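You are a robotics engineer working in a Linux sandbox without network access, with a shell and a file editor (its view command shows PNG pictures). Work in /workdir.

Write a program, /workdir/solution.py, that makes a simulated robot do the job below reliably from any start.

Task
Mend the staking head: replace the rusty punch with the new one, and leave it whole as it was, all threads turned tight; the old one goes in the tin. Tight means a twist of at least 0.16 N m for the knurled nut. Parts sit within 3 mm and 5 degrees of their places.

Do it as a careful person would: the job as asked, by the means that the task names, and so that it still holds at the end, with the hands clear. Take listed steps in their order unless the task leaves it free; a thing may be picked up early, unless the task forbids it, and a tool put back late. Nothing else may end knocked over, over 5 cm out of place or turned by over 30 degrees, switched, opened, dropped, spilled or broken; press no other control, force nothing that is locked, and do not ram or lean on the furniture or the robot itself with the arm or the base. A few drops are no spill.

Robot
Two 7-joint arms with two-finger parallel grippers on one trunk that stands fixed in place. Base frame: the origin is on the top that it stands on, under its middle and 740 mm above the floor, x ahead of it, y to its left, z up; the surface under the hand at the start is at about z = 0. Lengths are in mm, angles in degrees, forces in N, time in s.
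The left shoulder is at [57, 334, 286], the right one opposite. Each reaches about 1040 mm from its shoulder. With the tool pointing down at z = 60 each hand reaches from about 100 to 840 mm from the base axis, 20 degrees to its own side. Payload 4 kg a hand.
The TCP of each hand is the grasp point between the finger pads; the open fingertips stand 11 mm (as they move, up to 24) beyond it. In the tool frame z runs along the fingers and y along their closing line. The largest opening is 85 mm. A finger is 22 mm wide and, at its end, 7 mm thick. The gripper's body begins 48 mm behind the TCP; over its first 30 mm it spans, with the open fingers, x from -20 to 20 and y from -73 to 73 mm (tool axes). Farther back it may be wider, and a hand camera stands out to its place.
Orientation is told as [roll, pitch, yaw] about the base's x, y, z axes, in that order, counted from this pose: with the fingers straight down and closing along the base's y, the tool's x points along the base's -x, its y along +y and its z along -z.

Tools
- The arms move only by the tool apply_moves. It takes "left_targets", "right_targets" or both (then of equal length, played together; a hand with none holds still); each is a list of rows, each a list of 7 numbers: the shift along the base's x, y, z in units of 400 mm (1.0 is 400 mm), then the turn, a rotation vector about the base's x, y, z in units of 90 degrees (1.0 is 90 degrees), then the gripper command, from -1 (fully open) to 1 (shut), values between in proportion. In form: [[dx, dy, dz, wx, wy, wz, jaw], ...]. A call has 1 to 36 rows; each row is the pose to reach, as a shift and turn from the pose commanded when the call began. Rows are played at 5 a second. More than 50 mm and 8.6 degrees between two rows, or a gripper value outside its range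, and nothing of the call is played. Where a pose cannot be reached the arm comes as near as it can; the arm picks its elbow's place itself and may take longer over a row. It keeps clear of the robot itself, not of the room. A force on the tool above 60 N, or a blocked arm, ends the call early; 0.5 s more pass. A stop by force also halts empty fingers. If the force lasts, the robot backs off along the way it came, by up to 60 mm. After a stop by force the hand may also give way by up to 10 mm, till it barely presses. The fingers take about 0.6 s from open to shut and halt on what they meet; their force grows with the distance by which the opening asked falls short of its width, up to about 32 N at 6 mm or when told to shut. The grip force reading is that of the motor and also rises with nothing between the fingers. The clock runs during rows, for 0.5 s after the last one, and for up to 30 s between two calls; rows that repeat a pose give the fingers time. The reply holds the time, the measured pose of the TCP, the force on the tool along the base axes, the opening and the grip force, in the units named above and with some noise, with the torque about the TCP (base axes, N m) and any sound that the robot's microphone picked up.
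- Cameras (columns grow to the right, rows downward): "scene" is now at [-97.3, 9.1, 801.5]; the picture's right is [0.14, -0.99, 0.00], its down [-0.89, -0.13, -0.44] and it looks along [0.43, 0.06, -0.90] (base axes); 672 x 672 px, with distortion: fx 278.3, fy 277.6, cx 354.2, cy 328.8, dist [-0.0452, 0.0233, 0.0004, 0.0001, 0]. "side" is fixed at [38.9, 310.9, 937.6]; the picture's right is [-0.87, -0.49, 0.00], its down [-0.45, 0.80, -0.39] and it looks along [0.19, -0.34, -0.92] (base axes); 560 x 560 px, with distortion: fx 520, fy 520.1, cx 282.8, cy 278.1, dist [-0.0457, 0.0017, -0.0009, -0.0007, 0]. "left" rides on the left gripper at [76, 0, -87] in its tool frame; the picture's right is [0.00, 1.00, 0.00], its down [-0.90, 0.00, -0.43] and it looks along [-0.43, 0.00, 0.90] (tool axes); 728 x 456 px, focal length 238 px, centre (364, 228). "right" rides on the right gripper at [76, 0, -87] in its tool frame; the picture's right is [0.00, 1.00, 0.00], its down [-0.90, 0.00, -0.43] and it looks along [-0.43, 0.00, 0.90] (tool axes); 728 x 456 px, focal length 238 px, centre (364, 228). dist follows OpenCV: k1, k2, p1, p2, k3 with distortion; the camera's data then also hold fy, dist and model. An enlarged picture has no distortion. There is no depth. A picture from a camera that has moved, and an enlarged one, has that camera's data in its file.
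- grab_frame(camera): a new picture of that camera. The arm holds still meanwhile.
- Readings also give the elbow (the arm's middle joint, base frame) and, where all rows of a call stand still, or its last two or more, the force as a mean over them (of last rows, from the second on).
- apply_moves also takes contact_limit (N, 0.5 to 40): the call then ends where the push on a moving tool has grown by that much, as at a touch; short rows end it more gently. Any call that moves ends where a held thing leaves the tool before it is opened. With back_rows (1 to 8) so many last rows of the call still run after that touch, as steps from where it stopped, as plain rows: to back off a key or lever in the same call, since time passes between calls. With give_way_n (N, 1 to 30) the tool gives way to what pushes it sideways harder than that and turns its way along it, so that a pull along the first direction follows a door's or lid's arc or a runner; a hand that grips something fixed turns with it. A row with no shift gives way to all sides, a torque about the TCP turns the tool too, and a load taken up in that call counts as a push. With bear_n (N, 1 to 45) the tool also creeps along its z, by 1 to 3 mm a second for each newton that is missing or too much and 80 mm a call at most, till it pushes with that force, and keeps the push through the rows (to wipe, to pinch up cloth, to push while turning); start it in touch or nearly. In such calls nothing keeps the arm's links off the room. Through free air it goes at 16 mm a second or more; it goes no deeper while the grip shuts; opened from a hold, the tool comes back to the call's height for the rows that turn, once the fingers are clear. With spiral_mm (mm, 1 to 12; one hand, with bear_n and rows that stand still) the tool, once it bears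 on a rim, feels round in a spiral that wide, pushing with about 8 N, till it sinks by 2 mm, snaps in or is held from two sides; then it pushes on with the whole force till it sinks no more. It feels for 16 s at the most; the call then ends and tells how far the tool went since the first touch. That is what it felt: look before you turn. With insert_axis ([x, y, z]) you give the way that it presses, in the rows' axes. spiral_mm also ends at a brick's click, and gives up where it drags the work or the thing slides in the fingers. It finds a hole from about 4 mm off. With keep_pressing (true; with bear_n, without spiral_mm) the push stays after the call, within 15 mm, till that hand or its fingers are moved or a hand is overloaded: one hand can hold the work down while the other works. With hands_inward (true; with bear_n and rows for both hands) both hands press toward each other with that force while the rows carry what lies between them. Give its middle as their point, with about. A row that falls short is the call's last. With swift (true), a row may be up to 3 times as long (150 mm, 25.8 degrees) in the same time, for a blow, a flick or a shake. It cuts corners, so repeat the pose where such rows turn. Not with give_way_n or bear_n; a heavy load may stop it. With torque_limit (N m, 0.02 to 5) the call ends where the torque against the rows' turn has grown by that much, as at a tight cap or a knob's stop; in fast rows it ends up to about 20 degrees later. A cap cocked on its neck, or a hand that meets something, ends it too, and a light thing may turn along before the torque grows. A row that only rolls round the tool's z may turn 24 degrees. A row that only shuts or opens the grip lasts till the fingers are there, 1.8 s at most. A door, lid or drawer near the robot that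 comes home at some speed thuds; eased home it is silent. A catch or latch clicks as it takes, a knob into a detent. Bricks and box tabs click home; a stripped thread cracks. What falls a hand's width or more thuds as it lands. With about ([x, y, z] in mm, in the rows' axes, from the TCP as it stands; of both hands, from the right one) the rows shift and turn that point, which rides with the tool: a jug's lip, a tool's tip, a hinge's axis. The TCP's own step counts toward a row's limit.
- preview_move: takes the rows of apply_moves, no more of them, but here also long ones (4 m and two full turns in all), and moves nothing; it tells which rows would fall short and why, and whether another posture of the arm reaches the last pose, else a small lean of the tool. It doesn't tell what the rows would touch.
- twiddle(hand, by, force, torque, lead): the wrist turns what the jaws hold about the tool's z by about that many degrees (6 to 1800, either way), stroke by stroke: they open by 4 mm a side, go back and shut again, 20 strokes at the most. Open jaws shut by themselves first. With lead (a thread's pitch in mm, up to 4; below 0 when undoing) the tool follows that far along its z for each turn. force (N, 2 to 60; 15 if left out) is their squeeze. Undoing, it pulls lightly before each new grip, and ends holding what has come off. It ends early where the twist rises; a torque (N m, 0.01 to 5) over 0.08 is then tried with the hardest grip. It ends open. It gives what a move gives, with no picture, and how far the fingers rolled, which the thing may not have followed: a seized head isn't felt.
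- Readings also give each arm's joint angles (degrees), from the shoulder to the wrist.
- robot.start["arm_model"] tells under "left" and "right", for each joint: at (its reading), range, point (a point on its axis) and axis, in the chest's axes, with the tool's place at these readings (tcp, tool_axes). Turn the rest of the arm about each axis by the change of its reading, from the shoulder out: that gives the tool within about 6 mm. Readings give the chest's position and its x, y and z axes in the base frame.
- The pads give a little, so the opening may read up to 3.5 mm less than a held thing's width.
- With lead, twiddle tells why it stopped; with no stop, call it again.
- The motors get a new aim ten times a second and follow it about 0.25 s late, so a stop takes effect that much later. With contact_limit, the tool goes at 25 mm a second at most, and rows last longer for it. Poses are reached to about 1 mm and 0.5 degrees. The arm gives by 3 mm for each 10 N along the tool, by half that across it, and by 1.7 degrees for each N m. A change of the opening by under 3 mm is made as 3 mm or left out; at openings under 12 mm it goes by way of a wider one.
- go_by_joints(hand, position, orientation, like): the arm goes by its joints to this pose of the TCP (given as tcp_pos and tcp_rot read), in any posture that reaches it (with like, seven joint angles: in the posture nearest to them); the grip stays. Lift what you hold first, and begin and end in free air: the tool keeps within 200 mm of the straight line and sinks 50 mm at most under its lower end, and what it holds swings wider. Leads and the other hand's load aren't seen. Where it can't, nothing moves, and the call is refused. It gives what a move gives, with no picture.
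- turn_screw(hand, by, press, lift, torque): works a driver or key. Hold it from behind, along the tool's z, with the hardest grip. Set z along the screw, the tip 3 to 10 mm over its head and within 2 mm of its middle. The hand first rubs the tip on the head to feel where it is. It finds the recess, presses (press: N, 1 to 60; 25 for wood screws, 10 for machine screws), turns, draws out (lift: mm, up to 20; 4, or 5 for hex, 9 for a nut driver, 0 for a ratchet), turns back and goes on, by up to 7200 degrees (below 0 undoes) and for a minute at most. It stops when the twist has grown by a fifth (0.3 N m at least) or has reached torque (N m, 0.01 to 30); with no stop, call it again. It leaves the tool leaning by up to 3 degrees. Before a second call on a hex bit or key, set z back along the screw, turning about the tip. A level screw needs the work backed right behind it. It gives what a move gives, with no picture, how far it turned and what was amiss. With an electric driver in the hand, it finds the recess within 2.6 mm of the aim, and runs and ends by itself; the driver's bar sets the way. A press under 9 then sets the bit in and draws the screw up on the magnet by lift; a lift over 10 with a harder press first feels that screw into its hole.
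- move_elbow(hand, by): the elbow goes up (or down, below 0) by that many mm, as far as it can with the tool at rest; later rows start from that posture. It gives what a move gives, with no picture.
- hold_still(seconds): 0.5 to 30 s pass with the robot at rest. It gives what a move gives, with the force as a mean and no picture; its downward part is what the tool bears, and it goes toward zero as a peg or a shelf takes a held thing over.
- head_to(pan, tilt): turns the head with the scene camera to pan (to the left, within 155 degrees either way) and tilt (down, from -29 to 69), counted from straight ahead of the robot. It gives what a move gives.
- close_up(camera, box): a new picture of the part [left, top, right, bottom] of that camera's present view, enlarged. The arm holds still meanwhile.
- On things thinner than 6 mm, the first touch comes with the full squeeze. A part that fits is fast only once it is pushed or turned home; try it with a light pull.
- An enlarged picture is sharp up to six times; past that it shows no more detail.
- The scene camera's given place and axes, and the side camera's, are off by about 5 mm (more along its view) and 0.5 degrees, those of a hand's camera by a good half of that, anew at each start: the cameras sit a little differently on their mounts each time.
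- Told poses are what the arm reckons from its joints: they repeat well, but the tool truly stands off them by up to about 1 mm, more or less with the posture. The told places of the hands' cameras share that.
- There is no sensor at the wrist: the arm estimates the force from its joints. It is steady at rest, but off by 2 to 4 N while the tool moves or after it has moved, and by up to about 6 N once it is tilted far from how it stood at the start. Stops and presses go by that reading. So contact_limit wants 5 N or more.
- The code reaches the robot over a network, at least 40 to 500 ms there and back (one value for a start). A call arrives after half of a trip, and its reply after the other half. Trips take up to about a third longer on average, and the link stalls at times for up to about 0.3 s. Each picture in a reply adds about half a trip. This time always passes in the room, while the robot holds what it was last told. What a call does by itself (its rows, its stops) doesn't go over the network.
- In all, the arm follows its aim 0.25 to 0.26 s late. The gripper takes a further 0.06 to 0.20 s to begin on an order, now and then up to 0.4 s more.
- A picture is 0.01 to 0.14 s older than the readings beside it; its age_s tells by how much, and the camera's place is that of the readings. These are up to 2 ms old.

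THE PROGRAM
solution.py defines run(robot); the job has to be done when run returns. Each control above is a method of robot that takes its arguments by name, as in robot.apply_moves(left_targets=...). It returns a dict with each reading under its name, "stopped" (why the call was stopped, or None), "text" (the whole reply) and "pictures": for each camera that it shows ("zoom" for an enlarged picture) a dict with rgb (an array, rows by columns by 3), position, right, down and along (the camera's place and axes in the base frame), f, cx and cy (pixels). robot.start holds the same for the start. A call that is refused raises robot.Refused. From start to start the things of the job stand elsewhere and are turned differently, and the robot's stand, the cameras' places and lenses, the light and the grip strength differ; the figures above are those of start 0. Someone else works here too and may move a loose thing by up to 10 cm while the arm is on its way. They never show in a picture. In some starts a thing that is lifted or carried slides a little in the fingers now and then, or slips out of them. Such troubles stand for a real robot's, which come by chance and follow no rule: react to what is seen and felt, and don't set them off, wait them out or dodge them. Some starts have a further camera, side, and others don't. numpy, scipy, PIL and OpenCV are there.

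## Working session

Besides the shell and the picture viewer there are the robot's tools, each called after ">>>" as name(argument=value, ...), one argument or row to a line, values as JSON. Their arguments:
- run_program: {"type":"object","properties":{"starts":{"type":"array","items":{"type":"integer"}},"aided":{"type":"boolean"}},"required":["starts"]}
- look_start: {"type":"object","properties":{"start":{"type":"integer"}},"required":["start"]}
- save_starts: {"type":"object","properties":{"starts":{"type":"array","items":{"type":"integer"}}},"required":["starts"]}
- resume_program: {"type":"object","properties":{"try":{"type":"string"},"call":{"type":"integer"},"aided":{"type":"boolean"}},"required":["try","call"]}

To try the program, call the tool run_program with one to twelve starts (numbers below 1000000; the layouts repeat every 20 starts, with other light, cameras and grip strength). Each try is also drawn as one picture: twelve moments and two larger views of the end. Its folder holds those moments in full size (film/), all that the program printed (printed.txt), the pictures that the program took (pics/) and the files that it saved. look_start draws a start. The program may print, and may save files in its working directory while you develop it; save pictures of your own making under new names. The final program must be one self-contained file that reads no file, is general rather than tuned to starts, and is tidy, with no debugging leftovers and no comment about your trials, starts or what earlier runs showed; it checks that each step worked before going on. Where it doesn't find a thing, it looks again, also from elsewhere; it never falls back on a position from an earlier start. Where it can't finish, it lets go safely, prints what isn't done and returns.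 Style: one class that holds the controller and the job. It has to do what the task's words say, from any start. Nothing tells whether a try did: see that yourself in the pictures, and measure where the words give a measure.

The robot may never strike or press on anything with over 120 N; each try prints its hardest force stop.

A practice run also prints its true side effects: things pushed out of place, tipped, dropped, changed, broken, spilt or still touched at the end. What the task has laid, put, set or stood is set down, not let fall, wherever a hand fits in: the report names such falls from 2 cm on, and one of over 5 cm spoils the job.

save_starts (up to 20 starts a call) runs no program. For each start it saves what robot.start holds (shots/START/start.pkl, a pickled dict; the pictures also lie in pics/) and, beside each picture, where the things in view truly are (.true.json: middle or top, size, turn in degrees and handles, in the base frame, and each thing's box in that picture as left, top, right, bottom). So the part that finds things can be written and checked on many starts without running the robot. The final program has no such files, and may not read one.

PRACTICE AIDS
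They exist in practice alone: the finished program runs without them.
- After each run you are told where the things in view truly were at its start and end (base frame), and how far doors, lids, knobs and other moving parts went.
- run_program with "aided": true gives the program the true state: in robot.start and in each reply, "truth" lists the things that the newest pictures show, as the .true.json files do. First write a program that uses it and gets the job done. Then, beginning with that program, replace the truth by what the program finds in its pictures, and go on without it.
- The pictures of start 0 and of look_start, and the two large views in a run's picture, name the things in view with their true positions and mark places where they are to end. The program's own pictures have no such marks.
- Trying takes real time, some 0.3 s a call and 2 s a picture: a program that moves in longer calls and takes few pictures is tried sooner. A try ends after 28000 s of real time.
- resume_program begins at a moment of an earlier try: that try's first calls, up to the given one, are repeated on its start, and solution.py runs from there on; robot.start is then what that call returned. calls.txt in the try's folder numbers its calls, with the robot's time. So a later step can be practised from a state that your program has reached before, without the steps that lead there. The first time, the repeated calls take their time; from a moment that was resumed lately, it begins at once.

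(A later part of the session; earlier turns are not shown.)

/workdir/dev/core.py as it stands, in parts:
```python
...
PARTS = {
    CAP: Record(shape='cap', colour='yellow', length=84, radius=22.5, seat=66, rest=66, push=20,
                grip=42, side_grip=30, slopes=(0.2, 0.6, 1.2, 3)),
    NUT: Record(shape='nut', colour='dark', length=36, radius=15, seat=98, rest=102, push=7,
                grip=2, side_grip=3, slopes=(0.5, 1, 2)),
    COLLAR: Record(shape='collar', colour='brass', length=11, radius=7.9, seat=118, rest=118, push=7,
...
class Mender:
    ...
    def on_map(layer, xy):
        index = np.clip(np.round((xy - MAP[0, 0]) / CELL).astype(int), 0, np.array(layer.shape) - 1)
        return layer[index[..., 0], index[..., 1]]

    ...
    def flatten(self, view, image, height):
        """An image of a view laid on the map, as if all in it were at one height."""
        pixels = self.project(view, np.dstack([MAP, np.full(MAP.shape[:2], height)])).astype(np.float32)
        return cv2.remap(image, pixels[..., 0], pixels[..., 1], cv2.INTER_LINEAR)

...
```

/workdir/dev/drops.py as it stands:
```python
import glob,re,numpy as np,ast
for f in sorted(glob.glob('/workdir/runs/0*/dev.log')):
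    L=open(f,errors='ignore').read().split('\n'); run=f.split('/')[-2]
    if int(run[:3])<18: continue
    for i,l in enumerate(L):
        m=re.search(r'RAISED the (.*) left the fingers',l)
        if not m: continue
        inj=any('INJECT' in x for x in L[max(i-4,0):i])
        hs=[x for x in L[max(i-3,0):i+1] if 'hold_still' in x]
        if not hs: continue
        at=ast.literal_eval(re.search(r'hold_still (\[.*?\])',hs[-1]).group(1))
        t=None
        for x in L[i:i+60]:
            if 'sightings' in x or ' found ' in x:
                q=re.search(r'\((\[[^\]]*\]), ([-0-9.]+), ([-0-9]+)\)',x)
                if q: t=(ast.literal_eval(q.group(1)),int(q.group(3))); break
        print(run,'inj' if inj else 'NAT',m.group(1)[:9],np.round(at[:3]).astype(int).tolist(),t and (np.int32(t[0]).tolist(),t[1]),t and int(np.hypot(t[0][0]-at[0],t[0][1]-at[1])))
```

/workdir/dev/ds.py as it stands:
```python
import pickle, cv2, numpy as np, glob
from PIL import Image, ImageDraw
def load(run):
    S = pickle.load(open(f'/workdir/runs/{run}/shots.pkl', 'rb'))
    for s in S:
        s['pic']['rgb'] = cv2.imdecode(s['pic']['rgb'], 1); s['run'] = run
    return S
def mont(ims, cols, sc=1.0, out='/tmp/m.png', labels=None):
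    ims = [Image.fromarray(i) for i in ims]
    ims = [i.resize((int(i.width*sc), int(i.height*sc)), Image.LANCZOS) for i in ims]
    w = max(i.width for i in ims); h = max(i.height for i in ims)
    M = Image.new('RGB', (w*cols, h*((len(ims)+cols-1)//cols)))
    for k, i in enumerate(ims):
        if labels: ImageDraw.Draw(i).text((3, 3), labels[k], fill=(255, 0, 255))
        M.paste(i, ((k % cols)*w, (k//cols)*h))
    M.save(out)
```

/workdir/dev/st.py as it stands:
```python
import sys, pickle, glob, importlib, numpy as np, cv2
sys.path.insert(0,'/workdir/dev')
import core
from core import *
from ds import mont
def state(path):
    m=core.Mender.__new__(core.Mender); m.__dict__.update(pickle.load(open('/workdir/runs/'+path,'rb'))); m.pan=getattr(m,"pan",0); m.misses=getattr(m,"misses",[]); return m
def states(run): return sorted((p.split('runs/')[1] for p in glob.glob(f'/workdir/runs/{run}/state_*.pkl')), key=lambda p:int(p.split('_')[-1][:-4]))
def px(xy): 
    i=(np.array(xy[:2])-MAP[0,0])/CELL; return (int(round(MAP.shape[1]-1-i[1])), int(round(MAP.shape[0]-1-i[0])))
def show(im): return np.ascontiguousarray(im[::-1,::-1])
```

>>> run_program(
  starts=[81,83,84,86,87,88,89,90,92,95,102,111],
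  aided=true,
)

```text
start 81: the program ran to its end; ended at 809 s after 343 calls; force stops 0; side effects: none; picture: runs/029_start81/film.png
truly, at the start (base frame, mm): staking head middle [227.0, 15.0, 52.0], turned -43.0 degrees; new punch middle [205.0, -161.0, 30.0], turned -80.0 degrees; guard cap middle [227.0, 15.0, 108.0], turned -43.0 degrees; tin top [231.0, 238.0, 4.0], turned -106.0 degrees; blue air hose middle [493.0, 391.0, 4.0]; staking head leaflet middle [540.0, 43.0, 133.0], turned -84.0 degrees; blue hose plug middle [471.0, 502.0, 7.0], turned 180.0 degrees; blue hose plug middle [515.0, 502.0, 7.0], turned -180.0 degrees; black air hose middle [493.0, -345.0, 4.0]; blue hose plug middle [557.0, 502.0, 7.0], turned -180.0 degrees; tin middle [231.0, 238.0, 13.0], turned -106.0 degrees; punch block middle [197.0, -162.0, 8.0], turned -80.0 degrees; black hose plug middle [471.0, -457.0, 7.0], turned 0.0 degrees; black hose plug middle [515.0, -457.0, 7.0], turned 0.0 degrees
truly, at the end (base frame, mm): staking head middle [227.0, 15.0, 52.0], turned -43.0 degrees; new punch middle [228.0, 15.0, 118.0], turned -7.0 degrees; guard cap middle [227.0, 15.0, 108.0], turned -111.0 degrees; rusty punch middle [231.0, 236.0, 9.0], turned -10.0 degrees; tin top [231.0, 238.0, 4.0], turned -106.0 degrees; black hose plug middle [471.0, -457.0, 7.0], turned 0.0 degrees; blue hose plug middle [471.0, 502.0, 7.0], turned 180.0 degrees; black hose plug middle [515.0, -457.0, 7.0], turned 0.0 degrees; blue hose plug middle [515.0, 502.0, 7.0], turned -180.0 degrees; blue air hose middle [493.0, 391.0, 4.0]; black air hose middle [493.0, -345.0, 4.0]; black hose plug middle [557.0, -457.0, 7.0], turned 0.0 degrees; blue hose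 plug middle [557.0, 502.0, 7.0], turned -180.0 degrees
INJECT new punch 145
Trying to fit the new punch: the new punch left the fingers.
search new punch 150
Trying to fit the guard cap: the fingers closed to 0.0 mm, not on the guard cap.
search guard cap 258
INJECT guard cap 282
Trying to fit the guard cap: the guard cap left the fingers.
search guard cap 287
The staking head is mended.

start 83: the program ran to its end; ended at 688 s after 312 calls; force stops 0; side effects: none; picture: runs/029_start83/film.png
truly, at the start (base frame, mm): staking head middle [230.0, 73.0, 52.0], turned 100.0 degrees; new punch middle [172.0, 244.0, 30.0], turned 88.0 degrees; guard cap middle [230.0, 73.0, 108.0], turned 100.0 degrees; tin top [130.0, -184.0, 4.0], turned 91.0 degrees; punch block middle [180.0, 243.0, 8.0], turned 88.0 degrees; tin middle [130.0, -184.0, 13.0], turned 91.0 degrees
truly, at the end (base frame, mm): staking head middle [230.0, 74.0, 52.0], turned 100.0 degrees; new punch middle [229.0, 74.0, 118.0], turned 60.0 degrees; brass collar middle [230.0, 74.0, 124.0], turned 104.0 degrees; guard cap middle [230.0, 74.0, 108.0], turned 94.0 degrees; rusty punch middle [132.0, -180.0, 9.0], turned -92.0 degrees; tin top [130.0, -184.0, 4.0], turned 91.0 degrees
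INJECT rusty punch 121
Trying to put the rusty punch in the tin: the rusty punch left the fingers.
search rusty punch 126
slid rusty punch 156
INJECT knurled nut 222
Trying to fit the knurled nut: the knurled nut left the fingers.
search knurled nut 227
The staking head is mended.

start 84: the program ran to its end; ended at 718 s after 375 calls; force stops 0; side effects: none; picture: runs/029_start84/film.png
truly, at the start (base frame, mm): staking head middle [136.0, -117.0, 52.0], turned -121.0 degrees; new punch middle [200.0, -270.0, 30.0], turned -97.0 degrees; guard cap middle [136.0, -117.0, 108.0], turned -121.0 degrees; tin top [192.0, 125.0, 4.0], turned -99.0 degrees; staking head leaflet middle [518.0, -107.0, 133.0], turned -95.0 degrees; black air hose middle [493.0, -445.0, 4.0]; black hose plug middle [471.0, -557.0, 7.0], turned 0.0 degrees; black hose plug middle [515.0, -557.0, 7.0], turned 0.0 degrees; black hose plug middle [557.0, -557.0, 7.0], turned 0.0 degrees; blue air hose middle [493.0, 291.0, 4.0]
truly, at the end (base frame, mm): staking head middle [136.0, -116.0, 52.0], turned -122.0 degrees; new punch middle [137.0, -117.0, 118.0], turned -20.0 degrees; brass collar middle [137.0, -117.0, 124.0], turned -78.0 degrees; guard cap middle [136.0, -116.0, 108.0], turned -126.0 degrees; rusty punch middle [193.0, 120.0, 9.0], turned -10.0 degrees; tin top [192.0, 125.0, 4.0], turned -99.0 degrees; blue hose plug middle [471.0, 402.0, 7.0], turned 180.0 degrees; black hose plug middle [471.0, -557.0, 7.0], turned 0.0 degrees; black air hose middle [493.0, -445.0, 4.0]; blue hose plug middle [515.0, 402.0, 7.0], turned -180.0 degrees; black hose plug middle [515.0, -557.0, 7.0], turned 0.0 degrees; blue hose plug middle [557.0,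 402.0, 7.0], turned -180.0 degrees; black hose plug middle [557.0, -557.0, 7.0], turned 0.0 degrees; blue air hose middle [493.0, 291.0, 4.0]
INJECT new punch 143
Trying to fit the new punch: the new punch left the fingers.
search new punch 149
INJECT brass collar 254
Trying to fit the brass collar: the brass collar left the fingers.
search brass collar 262
The staking head is mended.

start 86: the program ran to its end; ended at 685 s after 290 calls; force stops 0; side effects: none; picture: runs/029_start86/film.png
truly, at the start (base frame, mm): staking head middle [267.0, -14.0, 52.0], turned -96.0 degrees; new punch middle [203.0, -170.0, 30.0], turned -72.0 degrees; guard cap middle [267.0, -14.0, 108.0], turned -96.0 degrees; tin top [204.0, 229.0, 4.0], turned -98.0 degrees; staking head leaflet middle [545.0, 47.0, 133.0], turned -99.0 degrees; punch block middle [196.0, -173.0, 8.0], turned -72.0 degrees; blue air hose middle [493.0, 390.0, 4.0]; tin middle [204.0, 229.0, 13.0], turned -98.0 degrees; black air hose middle [493.0, -345.0, 4.0]
truly, at the end (base frame, mm): staking head middle [268.0, -14.0, 52.0], turned -96.0 degrees; new punch middle [268.0, -14.0, 118.0], turned -57.0 degrees; guard cap middle [268.0, -14.0, 108.0], turned -81.0 degrees; rusty punch middle [206.0, 231.0, 9.0], turned -10.0 degrees; tin top [204.0, 229.0, 4.0], turned -98.0 degrees; black hose plug middle [471.0, -457.0, 7.0], turned 0.0 degrees; blue hose plug middle [471.0, 502.0, 7.0], turned 180.0 degrees; black hose plug middle [515.0, -457.0, 7.0], turned 0.0 degrees; blue hose plug middle [515.0, 502.0, 7.0], turned -180.0 degrees; blue air hose middle [493.0, 390.0, 4.0]; black air hose middle [493.0, -345.0, 4.0]; black hose plug middle [557.0, -457.0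, 7.0], turned 0.0 degrees; blue hose plug middle [557.0, 502.0, 7.0], turned -180.0 degrees
INJECT brass collar 92
Trying to take off the brass collar: the brass collar left the fingers.
search brass collar 97
INJECT rusty punch 138
Trying to put the rusty punch in the tin: the rusty punch left the fingers.
search rusty punch 143
The staking head is mended.

start 87: the program ran to its end; ended at 743 s after 356 calls; force stops 0; side effects: rusty punch was dropped, not set down; picture: runs/029_start87/film.png
truly, at the start (base frame, mm): staking head middle [178.0, 57.0, 52.0], turned -63.0 degrees; new punch middle [178.0, -175.0, 30.0], turned -75.0 degrees; guard cap middle [178.0, 57.0, 108.0], turned -63.0 degrees; tin top [236.0, 232.0, 4.0], turned -74.0 degrees; staking head leaflet middle [532.0, -9.0, 133.0], turned -73.0 degrees; blue hose plug middle [471.0, 502.0, 7.0], turned 180.0 degrees; blue hose plug middle [515.0, 502.0, 7.0], turned -180.0 degrees; blue hose plug middle [557.0, 502.0, 7.0], turned -180.0 degrees; blue air hose middle [493.0, 390.0, 4.0]; punch block middle [170.0, -177.0, 8.0], turned -75.0 degrees; tin middle [236.0, 232.0, 13.0], turned -74.0 degrees; black air hose middle [493.0, -345.0, 4.0]
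truly, at the end (base frame, mm): staking head middle [178.0, 57.0, 52.0], turned -63.0 degrees; guard cap middle [178.0, 57.0, 108.0], turned -40.0 degrees; rusty punch middle [219.0, 200.0, 9.0], turned 0.0 degrees; tin top [236.0, 232.0, 4.0], turned -74.0 degrees; black hose plug middle [471.0, -457.0, 7.0], turned 0.0 degrees; blue hose plug middle [471.0, 502.0, 7.0], turned 180.0 degrees; black hose plug middle [515.0, -457.0, 7.0], turned 0.0 degrees; blue hose plug middle [515.0, 502.0, 7.0], turned -180.0 degrees; blue air hose middle [493.0, 390.0, 4.0]; black air hose middle [493.0, -345.0, 4.0]; black hose plug middle [557.0, -457.0, 7.0], turned 0.0 degrees; blue hose plug middle [557.0, 502.0, 7.0], turned -180.0 degrees
INJECT guard cap 33
Trying to take off the guard cap: the guard cap left the fingers.
search guard cap 38
slid guard cap 65
slid knurled nut 103
INJECT rusty punch 135
Trying to put the rusty punch in the tin: the rusty punch left the fingers.
search rusty punch 140
Trying to fit the knurled nut: the knurled nut left the fingers.
search knurled nut 240
Trying to fit the knurled nut: the knurled nut left the fingers.
search knurled nut 272
slid knurled nut 317
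The staking head is mended.

start 88: the program ran to its end; ended at 695 s after 320 calls; force stops 0; side effects: none; picture: runs/029_start88/film.png
truly, at the start (base frame, mm): staking head middle [271.0, -3.0, 52.0], turned -128.0 degrees; new punch middle [172.0, -180.0, 30.0], turned -108.0 degrees; guard cap middle [271.0, -3.0, 108.0], turned -128.0 degrees; tin top [166.0, 189.0, 4.0], turned -80.0 degrees; staking head leaflet middle [489.0, -8.0, 133.0], turned -94.0 degrees; black air hose middle [443.0, -395.0, 4.0]; tin middle [166.0, 189.0, 13.0], turned -80.0 degrees; punch block middle [164.0, -178.0, 8.0], turned -108.0 degrees; blue air hose middle [443.0, 341.0, 4.0]
truly, at the end (base frame, mm): staking head middle [272.0, -3.0, 52.0], turned -127.0 degrees; new punch middle [272.0, -3.0, 118.0], turned -113.0 degrees; guard cap middle [272.0, -3.0, 108.0], turned 78.0 degrees; rusty punch middle [169.0, 187.0, 9.0], turned -170.0 degrees; tin top [166.0, 189.0, 4.0], turned -80.0 degrees; blue hose plug middle [421.0, 452.0, 7.0], turned 180.0 degrees; black hose plug middle [421.0, -507.0, 7.0], turned 0.0 degrees; blue hose plug middle [465.0, 452.0, 7.0], turned -180.0 degrees; black hose plug middle [465.0, -507.0, 7.0], turned 0.0 degrees; black air hose middle [443.0, -395.0, 4.0]; blue hose plug middle [507.0, 452.0, 7.0], turned -180.0 degrees; black hose plug middle [507.0, -507.0, 7.0], turned 0.0 degrees; blue air hose middle [443.0, 341.0, 4.0]
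INJECT knurled nut 75
Trying to take off the knurled nut: the knurled nut left the fingers.
search knurled nut 83
INJECT knurled nut 225
Trying to fit the knurled nut: the knurled nut left the fingers.
search knurled nut 230
The staking head is mended.

start 89: the program ran to its end; ended at 749 s after 328 calls; force stops 0; side effects: none; picture: runs/029_start89/film.png
truly, at the start (base frame, mm): staking head middle [158.0, -65.0, 52.0], turned -83.0 degrees; new punch middle [115.0, -219.0, 30.0], turned -90.0 degrees; guard cap middle [158.0, -65.0, 108.0], turned -83.0 degrees; tin top [96.0, 170.0, 4.0], turned -63.0 degrees; staking head leaflet middle [426.0, -32.0, 133.0], turned -82.0 degrees; black hose plug middle [457.0, -507.0, 7.0], turned 0.0 degrees; black hose plug middle [415.0, -507.0, 7.0], turned 0.0 degrees; black air hose middle [393.0, -395.0, 4.0]; black hose plug middle [371.0, -507.0, 7.0], turned 0.0 degrees
truly, at the end (base frame, mm): staking head middle [158.0, -65.0, 52.0], turned -84.0 degrees; new punch middle [158.0, -65.0, 118.0], turned 159.0 degrees; guard cap middle [158.0, -65.0, 108.0], turned -122.0 degrees; rusty punch middle [101.0, 168.0, 9.0], turned 31.0 degrees; tin top [96.0, 170.0, 4.0], turned -63.0 degrees; blue hose plug middle [371.0, 452.0, 7.0], turned 180.0 degrees; black hose plug middle [371.0, -507.0, 7.0], turned 0.0 degrees; blue hose plug middle [415.0, 452.0, 7.0], turned -180.0 degrees; black hose plug middle [415.0, -507.0, 7.0], turned 0.0 degrees; blue hose plug middle [457.0, 452.0, 7.0], turned -180.0 degrees; black hose plug middle [457.0, -507.0, 7.0], turned 0.0 degrees; black air hose middle [393.0, -395.0, 4.0]; blue air hose middle [393.0, 341.0, 4.0]
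INJECT guard cap 33
Trying to take off the guard cap: the guard cap left the fingers.
search guard cap 39
INJECT brass collar 199
Trying to fit the brass collar: the brass collar left the fingers.
search brass collar 204
The staking head is mended.

start 90: the program ran to its end; ended at 894 s after 385 calls; force stops 0; side effects: none; picture: runs/029_start90/film.png
truly, at the start (base frame, mm): staking head middle [168.0, -67.0, 52.0], turned -56.0 degrees; new punch middle [159.0, -241.0, 30.0], turned -106.0 degrees; guard cap middle [168.0, -67.0, 108.0], turned -56.0 degrees; tin top [186.0, 139.0, 4.0], turned -77.0 degrees; black air hose middle [443.0, -445.0, 4.0]; black hose plug middle [421.0, -557.0, 7.0], turned 0.0 degrees; black hose plug middle [465.0, -557.0, 7.0], turned 0.0 degrees; black hose plug middle [507.0, -557.0, 7.0], turned 0.0 degrees; staking head leaflet middle [478.0, -114.0, 133.0], turned -82.0 degrees; blue air hose middle [443.0, 291.0, 4.0]
truly, at the end (base frame, mm): staking head middle [168.0, -67.0, 52.0], turned -56.0 degrees; new punch middle [168.0, -67.0, 118.0], turned -31.0 degrees; guard cap middle [168.0, -67.0, 108.0], turned 130.0 degrees; rusty punch middle [181.0, 140.0, 9.0], turned -90.0 degrees; tin top [186.0, 139.0, 4.0], turned -77.0 degrees; blue hose plug middle [421.0, 402.0, 7.0], turned 180.0 degrees; black air hose middle [443.0, -445.0, 4.0]; black hose plug middle [421.0, -557.0, 7.0], turned 0.0 degrees; blue hose plug middle [465.0, 402.0, 7.0], turned -180.0 degrees; black hose plug middle [465.0, -557.0, 7.0], turned 0.0 degrees; blue hose plug middle [507.0, 402.0, 7.0], turned -180.0 degrees; black hose plug middle [507.0, -557.0, 7.0], turned 0.0 degrees; blue air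 hose middle [443.0, 291.0, 4.0]
INJECT new punch 143
Trying to fit the new punch: the new punch left the fingers.
search new punch 148
INJECT knurled nut 288
Trying to fit the knurled nut: the knurled nut left the fingers.
Trying to fit the knurled nut: go_by_joints was refused: it found no way there; nothing moved.
Trying to fit the knurled nut: go_by_joints was refused: it found no way there; nothing moved.
search knurled nut 300
The staking head is mended.

start 92: the program ran to its end; ended at 861 s after 450 calls; force stops 0; side effects: none; picture: runs/029_start92/film.png
truly, at the start (base frame, mm): staking head middle [292.0, 16.0, 52.0], turned -99.0 degrees; new punch middle [184.0, -174.0, 30.0], turned -111.0 degrees; guard cap middle [292.0, 16.0, 108.0], turned -99.0 degrees; tin top [190.0, 240.0, 4.0], turned -100.0 degrees; staking head leaflet middle [540.0, 0.0, 133.0], turned -82.0 degrees; blue air hose middle [493.0, 391.0, 4.0]; punch block middle [177.0, -171.0, 8.0], turned -111.0 degrees; tin middle [190.0, 240.0, 13.0], turned -100.0 degrees
truly, at the end (base frame, mm): staking head middle [292.0, 17.0, 52.0], turned -100.0 degrees; new punch middle [292.0, 17.0, 118.0], turned -2.0 degrees; guard cap middle [292.0, 17.0, 108.0], turned 160.0 degrees; rusty punch middle [190.0, 234.0, 9.0], turned -10.0 degrees; tin top [190.0, 240.0, 4.0], turned -100.0 degrees; black hose plug middle [471.0, -457.0, 7.0], turned 0.0 degrees; blue hose plug middle [471.0, 502.0, 7.0], turned 180.0 degrees; black hose plug middle [515.0, -457.0, 7.0], turned 0.0 degrees; blue hose plug middle [515.0, 502.0, 7.0], turned -180.0 degrees; blue air hose middle [493.0, 391.0, 4.0]; black air hose middle [493.0, -345.0, 4.0]; black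 hose plug middle [557.0, -457.0, 7.0], turned 0.0 degrees; blue hose plug middle [557.0, 502.0, 7.0], turned -180.0 degrees
slid rusty punch 114
INJECT new punch 146
Trying to fit the new punch: the new punch left the fingers.
search new punch 151
INJECT guard cap 265
Trying to fit the guard cap: the guard cap left the fingers.
search guard cap 270
Trying to fit the guard cap: the guard cap left the fingers.
search guard cap 327
slid guard cap 398
The staking head is mended.

start 95: the program ran to its end; ended at 1038 s after 544 calls; force stops 0; side effects: punch nut on the floor; picture: runs/029_start95/film.png
truly, at the start (base frame, mm): staking head middle [241.0, -3.0, 52.0], turned 87.0 degrees; new punch middle [123.0, 201.0, 30.0], turned 120.0 degrees; guard cap middle [241.0, -3.0, 108.0], turned 87.0 degrees; tin top [125.0, -190.0, 4.0], turned 93.0 degrees; punch block middle [130.0, 205.0, 8.0], turned 120.0 degrees
truly, at the end (base frame, mm): staking head middle [241.0, -3.0, 52.0], turned 87.0 degrees; new punch middle [241.0, -3.0, 118.0], turned -166.0 degrees; brass collar middle [241.0, -3.0, 124.0], turned 97.0 degrees; knurled nut middle [641.0, -1180.0, -725.0], turned -53.0 degrees; guard cap middle [237.0, 142.0, 42.0], turned 85.0 degrees; rusty punch middle [123.0, -178.0, 9.0], turned -94.0 degrees; tin top [125.0, -190.0, 4.0], turned 93.0 degrees
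INJECT knurled nut 193
Trying to fit the knurled nut: the knurled nut left the fingers.
search knurled nut 199
Trying to fit the knurled nut: the knurled nut left the fingers.
search knurled nut 229
search knurled nut 262
search knurled nut 296
search knurled nut 339
search knurled nut 375
search knurled nut 421
make room knurled nut 464
Trying to fit the knurled nut: neither hand gets to the knurled nut.
search knurled nut 467
make room knurled nut 503
Trying to fit the knurled nut: neither hand gets to the knurled nut.
search knurled nut 506
make room knurled nut 542
Trying to fit the knurled nut: neither hand gets to the knurled nut.
Not done: fit the knurled nut; fit the guard cap; take the hands away

start 102: the program ran to its end; ended at 2432 s after 1069 calls; force stops 0; side effects: punch nut on the floor; picture: runs/029_start102/film.png
truly, at the start (base frame, mm): staking head middle [213.0, 82.0, 52.0], turned 7.0 degrees; new punch middle [84.0, 229.0, 30.0], turned 78.0 degrees; guard cap middle [213.0, 82.0, 108.0], turned 7.0 degrees; tin top [104.0, -111.0, 4.0], turned 81.0 degrees
truly, at the end (base frame, mm): staking head middle [213.0, 82.0, 52.0], turned 7.0 degrees; new punch middle [213.0, 82.0, 118.0], turned 17.0 degrees; brass collar middle [213.0, 81.0, 124.0], turned 58.0 degrees; knurled nut middle [1054.0, 347.0, -722.0], turned -4.0 degrees; guard cap middle [200.0, 221.0, 42.0], turned 12.0 degrees; rusty punch middle [109.0, -109.0, 9.0], turned -91.0 degrees; tin top [104.0, -111.0, 4.0], turned 81.0 degrees
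INJECT new punch 148
Trying to fit the new punch: the new punch left the fingers.
search new punch 154
Trying to fit the brass collar: the fingers closed to 0.0 mm, not on the brass collar.
search brass collar 204
INJECT knurled nut 250
Trying to fit the knurled nut: the knurled nut left the fingers.
search knurled nut 255
search knurled nut 300
search knurled nut 358
search knurled nut 398
search knurled nut 475
search knurled nut 537
Trying to fit the knurled nut: the fingers do not get round the knurled nut.
search knurled nut 628
search knurled nut 685
search knurled nut 750
search knurled nut 819
search knurled nut 884
search knurled nut 932
Trying to fit the knurled nut: the fingers do not get round the knurled nut.
search knurled nut 993
Trying to fit the knurled nut: the right arm stopped short (out of reach).
Trying to fit the knurled nut: the right arm stopped short (out of reach).
Not done: fit the knurled nut; fit the guard cap; take the hands away

start 111: the program ran to its end; ended at 690 s after 460 calls; force stops 0; side effects: none; picture: runs/029_start111/film.png
truly, at the start (base frame, mm): staking head middle [181.0, 89.0, 52.0], turned 20.0 degrees; new punch middle [109.0, 234.0, 30.0], turned 92.0 degrees; guard cap middle [181.0, 89.0, 108.0], turned 20.0 degrees; tin top [68.0, -139.0, 4.0], turned 87.0 degrees
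truly, at the end (base frame, mm): staking head middle [181.0, 89.0, 52.0], turned 20.0 degrees; new punch middle [109.0, 234.0, 30.0], turned 92.0 degrees; knurled nut middle [220.0, 240.0, 18.0], turned -30.0 degrees; guard cap middle [200.0, -53.0, 42.0], turned 5.0 degrees; rusty punch middle [181.0, 89.0, 118.0], turned 21.0 degrees; tin top [68.0, -139.0, 4.0], turned 87.0 degrees
INJECT brass collar 88
Trying to take off the brass collar: the brass collar left the fingers.
search brass collar 93
Trying to take off the brass collar: the brass collar is not found.
search brass collar 185
Trying to take off the brass collar: the brass collar is not found.
search brass collar 277
Trying to take off the brass collar: the brass collar is not found.
search brass collar 369
Trying to take off the brass collar: the brass collar is not found.
Not done: take off the brass collar; put the rusty punch in the tin; fit the new punch; fit the brass collar; fit the knurled nut; fit the guard cap; take the hands away
```

```bash
cd /workdir; python3 dev/drops.py | grep "^029" ; cd dev; cat > t14.py <<'EOF'
from st import *
ims=[];lab=[]
for run in sys.argv[1:]:
    L=open(f'/workdir/runs/{run}/dev.log').read().split('\n')
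    n=[l.split()[0] for l in L if '===== put the' in l or '===== take off the brass' in l][-1]
    m=state(f'{run}/state_{n}.pkl')
    im=show(m.flatten(m.first_view,m.first_view.rgb,0))
    for p,pose in m.places.items():
        if pose is not None and p not in m.stack: cv2.circle(im,px(pose[0]),int(PARTS[p].radius/2),(255,0,255),2); print(run,p,pose[0].round(),m.on_map(m.inside,pose[0][:2]))
    ims.append(im); lab.append(run)
cv2.imwrite('/tmp/m.png',np.vstack([np.hstack(ims[i:i+3]) for i in range(0,len(ims),3)])[...,::-1])
EOF
timeout 100 python3 t14.py 029_start95 029_start102 029_start111 029_start83 028_start85 029_start87
```

```text
029_start102 inj new punch [221, 45, 201] ([177, 106, 38], 0) 74
029_start102 inj knurled n [197, 53, 191] ([1054, 347, -722], 180) 905
029_start111 inj brass col [203, 40, 190] ([55, 17, 8], 90) 149
029_start81 inj new punch [212, 45, 202] ([202, -16, 38], 0) 61
029_start81 inj guard cap [352, -78, 229] ([369, -143, 23], 90) 67
029_start83 inj rusty pun [188, -42, 202] ([205, 12, 38], 0) 56
029_start83 inj knurled n [279, 183, 190] ([300, 224, 15], 90) 45
029_start84 inj new punch [177, -209, 202] ([295, -386, 5], 90) 213
029_start84 inj brass col [198, -50, 191] ([163, 25, 8], 90) 82
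029_start86 inj brass col [159, 100, 191] ([163, 93, 6], 0) 7
029_start86 inj rusty pun [255, 41, 202] ([294, 91, 5], 90) 63
029_start87 inj guard cap [246, -27, 227] ([332, -42, 23], 90) 86
029_start87 inj rusty pun [236, 217, 202] ([219, 200, 9], 90) 24
029_start87 NAT knurled n [274, -111, 191] ([304, -155, 18], 0) 53
029_start87 NAT knurled n [307, -154, 188] ([220, -247, 15], 90) 127
029_start88 inj knurled n [309, -149, 190] ([302, -118, 18], 0) 32
029_start88 inj knurled n [271, 86, 190] ([262, 116, 15], 90) 31
029_start89 inj guard cap [218, 56, 229] ([124, 60, 22], 90) 94
029_start89 inj brass col [163, -45, 191] ([310, -54, 6], 180) 147
029_start90 inj new punch [162, -91, 202] ([143, -126, 19], 90) 39
029_start90 inj knurled n [319, 148, 191] ([359, 189, 15], 90) 57
029_start92 inj new punch [245, -28, 202] ([217, -106, 5], 90) 82
029_start92 inj guard cap [275, 45, 227] ([59, -79, 23], 90) 248
029_start92 NAT guard cap [342, -164, 146] ([382, -138, 23], 90) 47
029_start95 inj knurled n [245, 180, 190] ([329, 157, 15], 90) 87
029_start95 NAT knurled n [269, -157, 199] ([641, -1180, -725], 90) 1089
029_start95 new punch [138. 209.   6.] 249.66893
029_start95 guard cap [241. 140.   0.] 157.16016
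029_start95 knurled nut [251. 241.   2.] 147.61014
029_start95 brass collar [ 300. -149.    1.] 97.95004
029_start102 new punch [ 97. 232.   6.] 216.11746
029_start102 guard cap [200. 220.   1.] 149.52014
029_start102 knurled nut [241. -50.   2.] 111.32007
029_start102 brass collar [ 280. -120.    2.] 73.119995
029_start111 new punch [121. 236.   6.] 218.28027
029_start111 guard cap [200. -50.   0.] 143.79013
029_start111 knurled nut [219. 241.   2.] 122.78009
029_start83 new punch [187. 249.   6.] 208.73026
029_start83 guard cap [251. -70.   0.] 149.52014
029_start83 knurled nut [291. 210.   2.] 109.410065
029_start83 brass collar [111. 160.   2.] 231.6503
028_start85 new punch [ 86. 199.   6.] 208.73026
028_start85 guard cap [190. 201.  -0.] 111.32007
028_start85 knurled nut [140. 131.   2.] 157.16016
028_start85 brass collar [ 230. -140.    1.] 71.21
029_start87 new punch [ 172. -176.    6.] 220.19028
029_start87 guard cap [231. -72.   1.] 277.4904
029_start87 knurled nut [ 332. -189.    1.] 266.03036
029_start87 brass collar [121. 181.   0.] 168.62018
```

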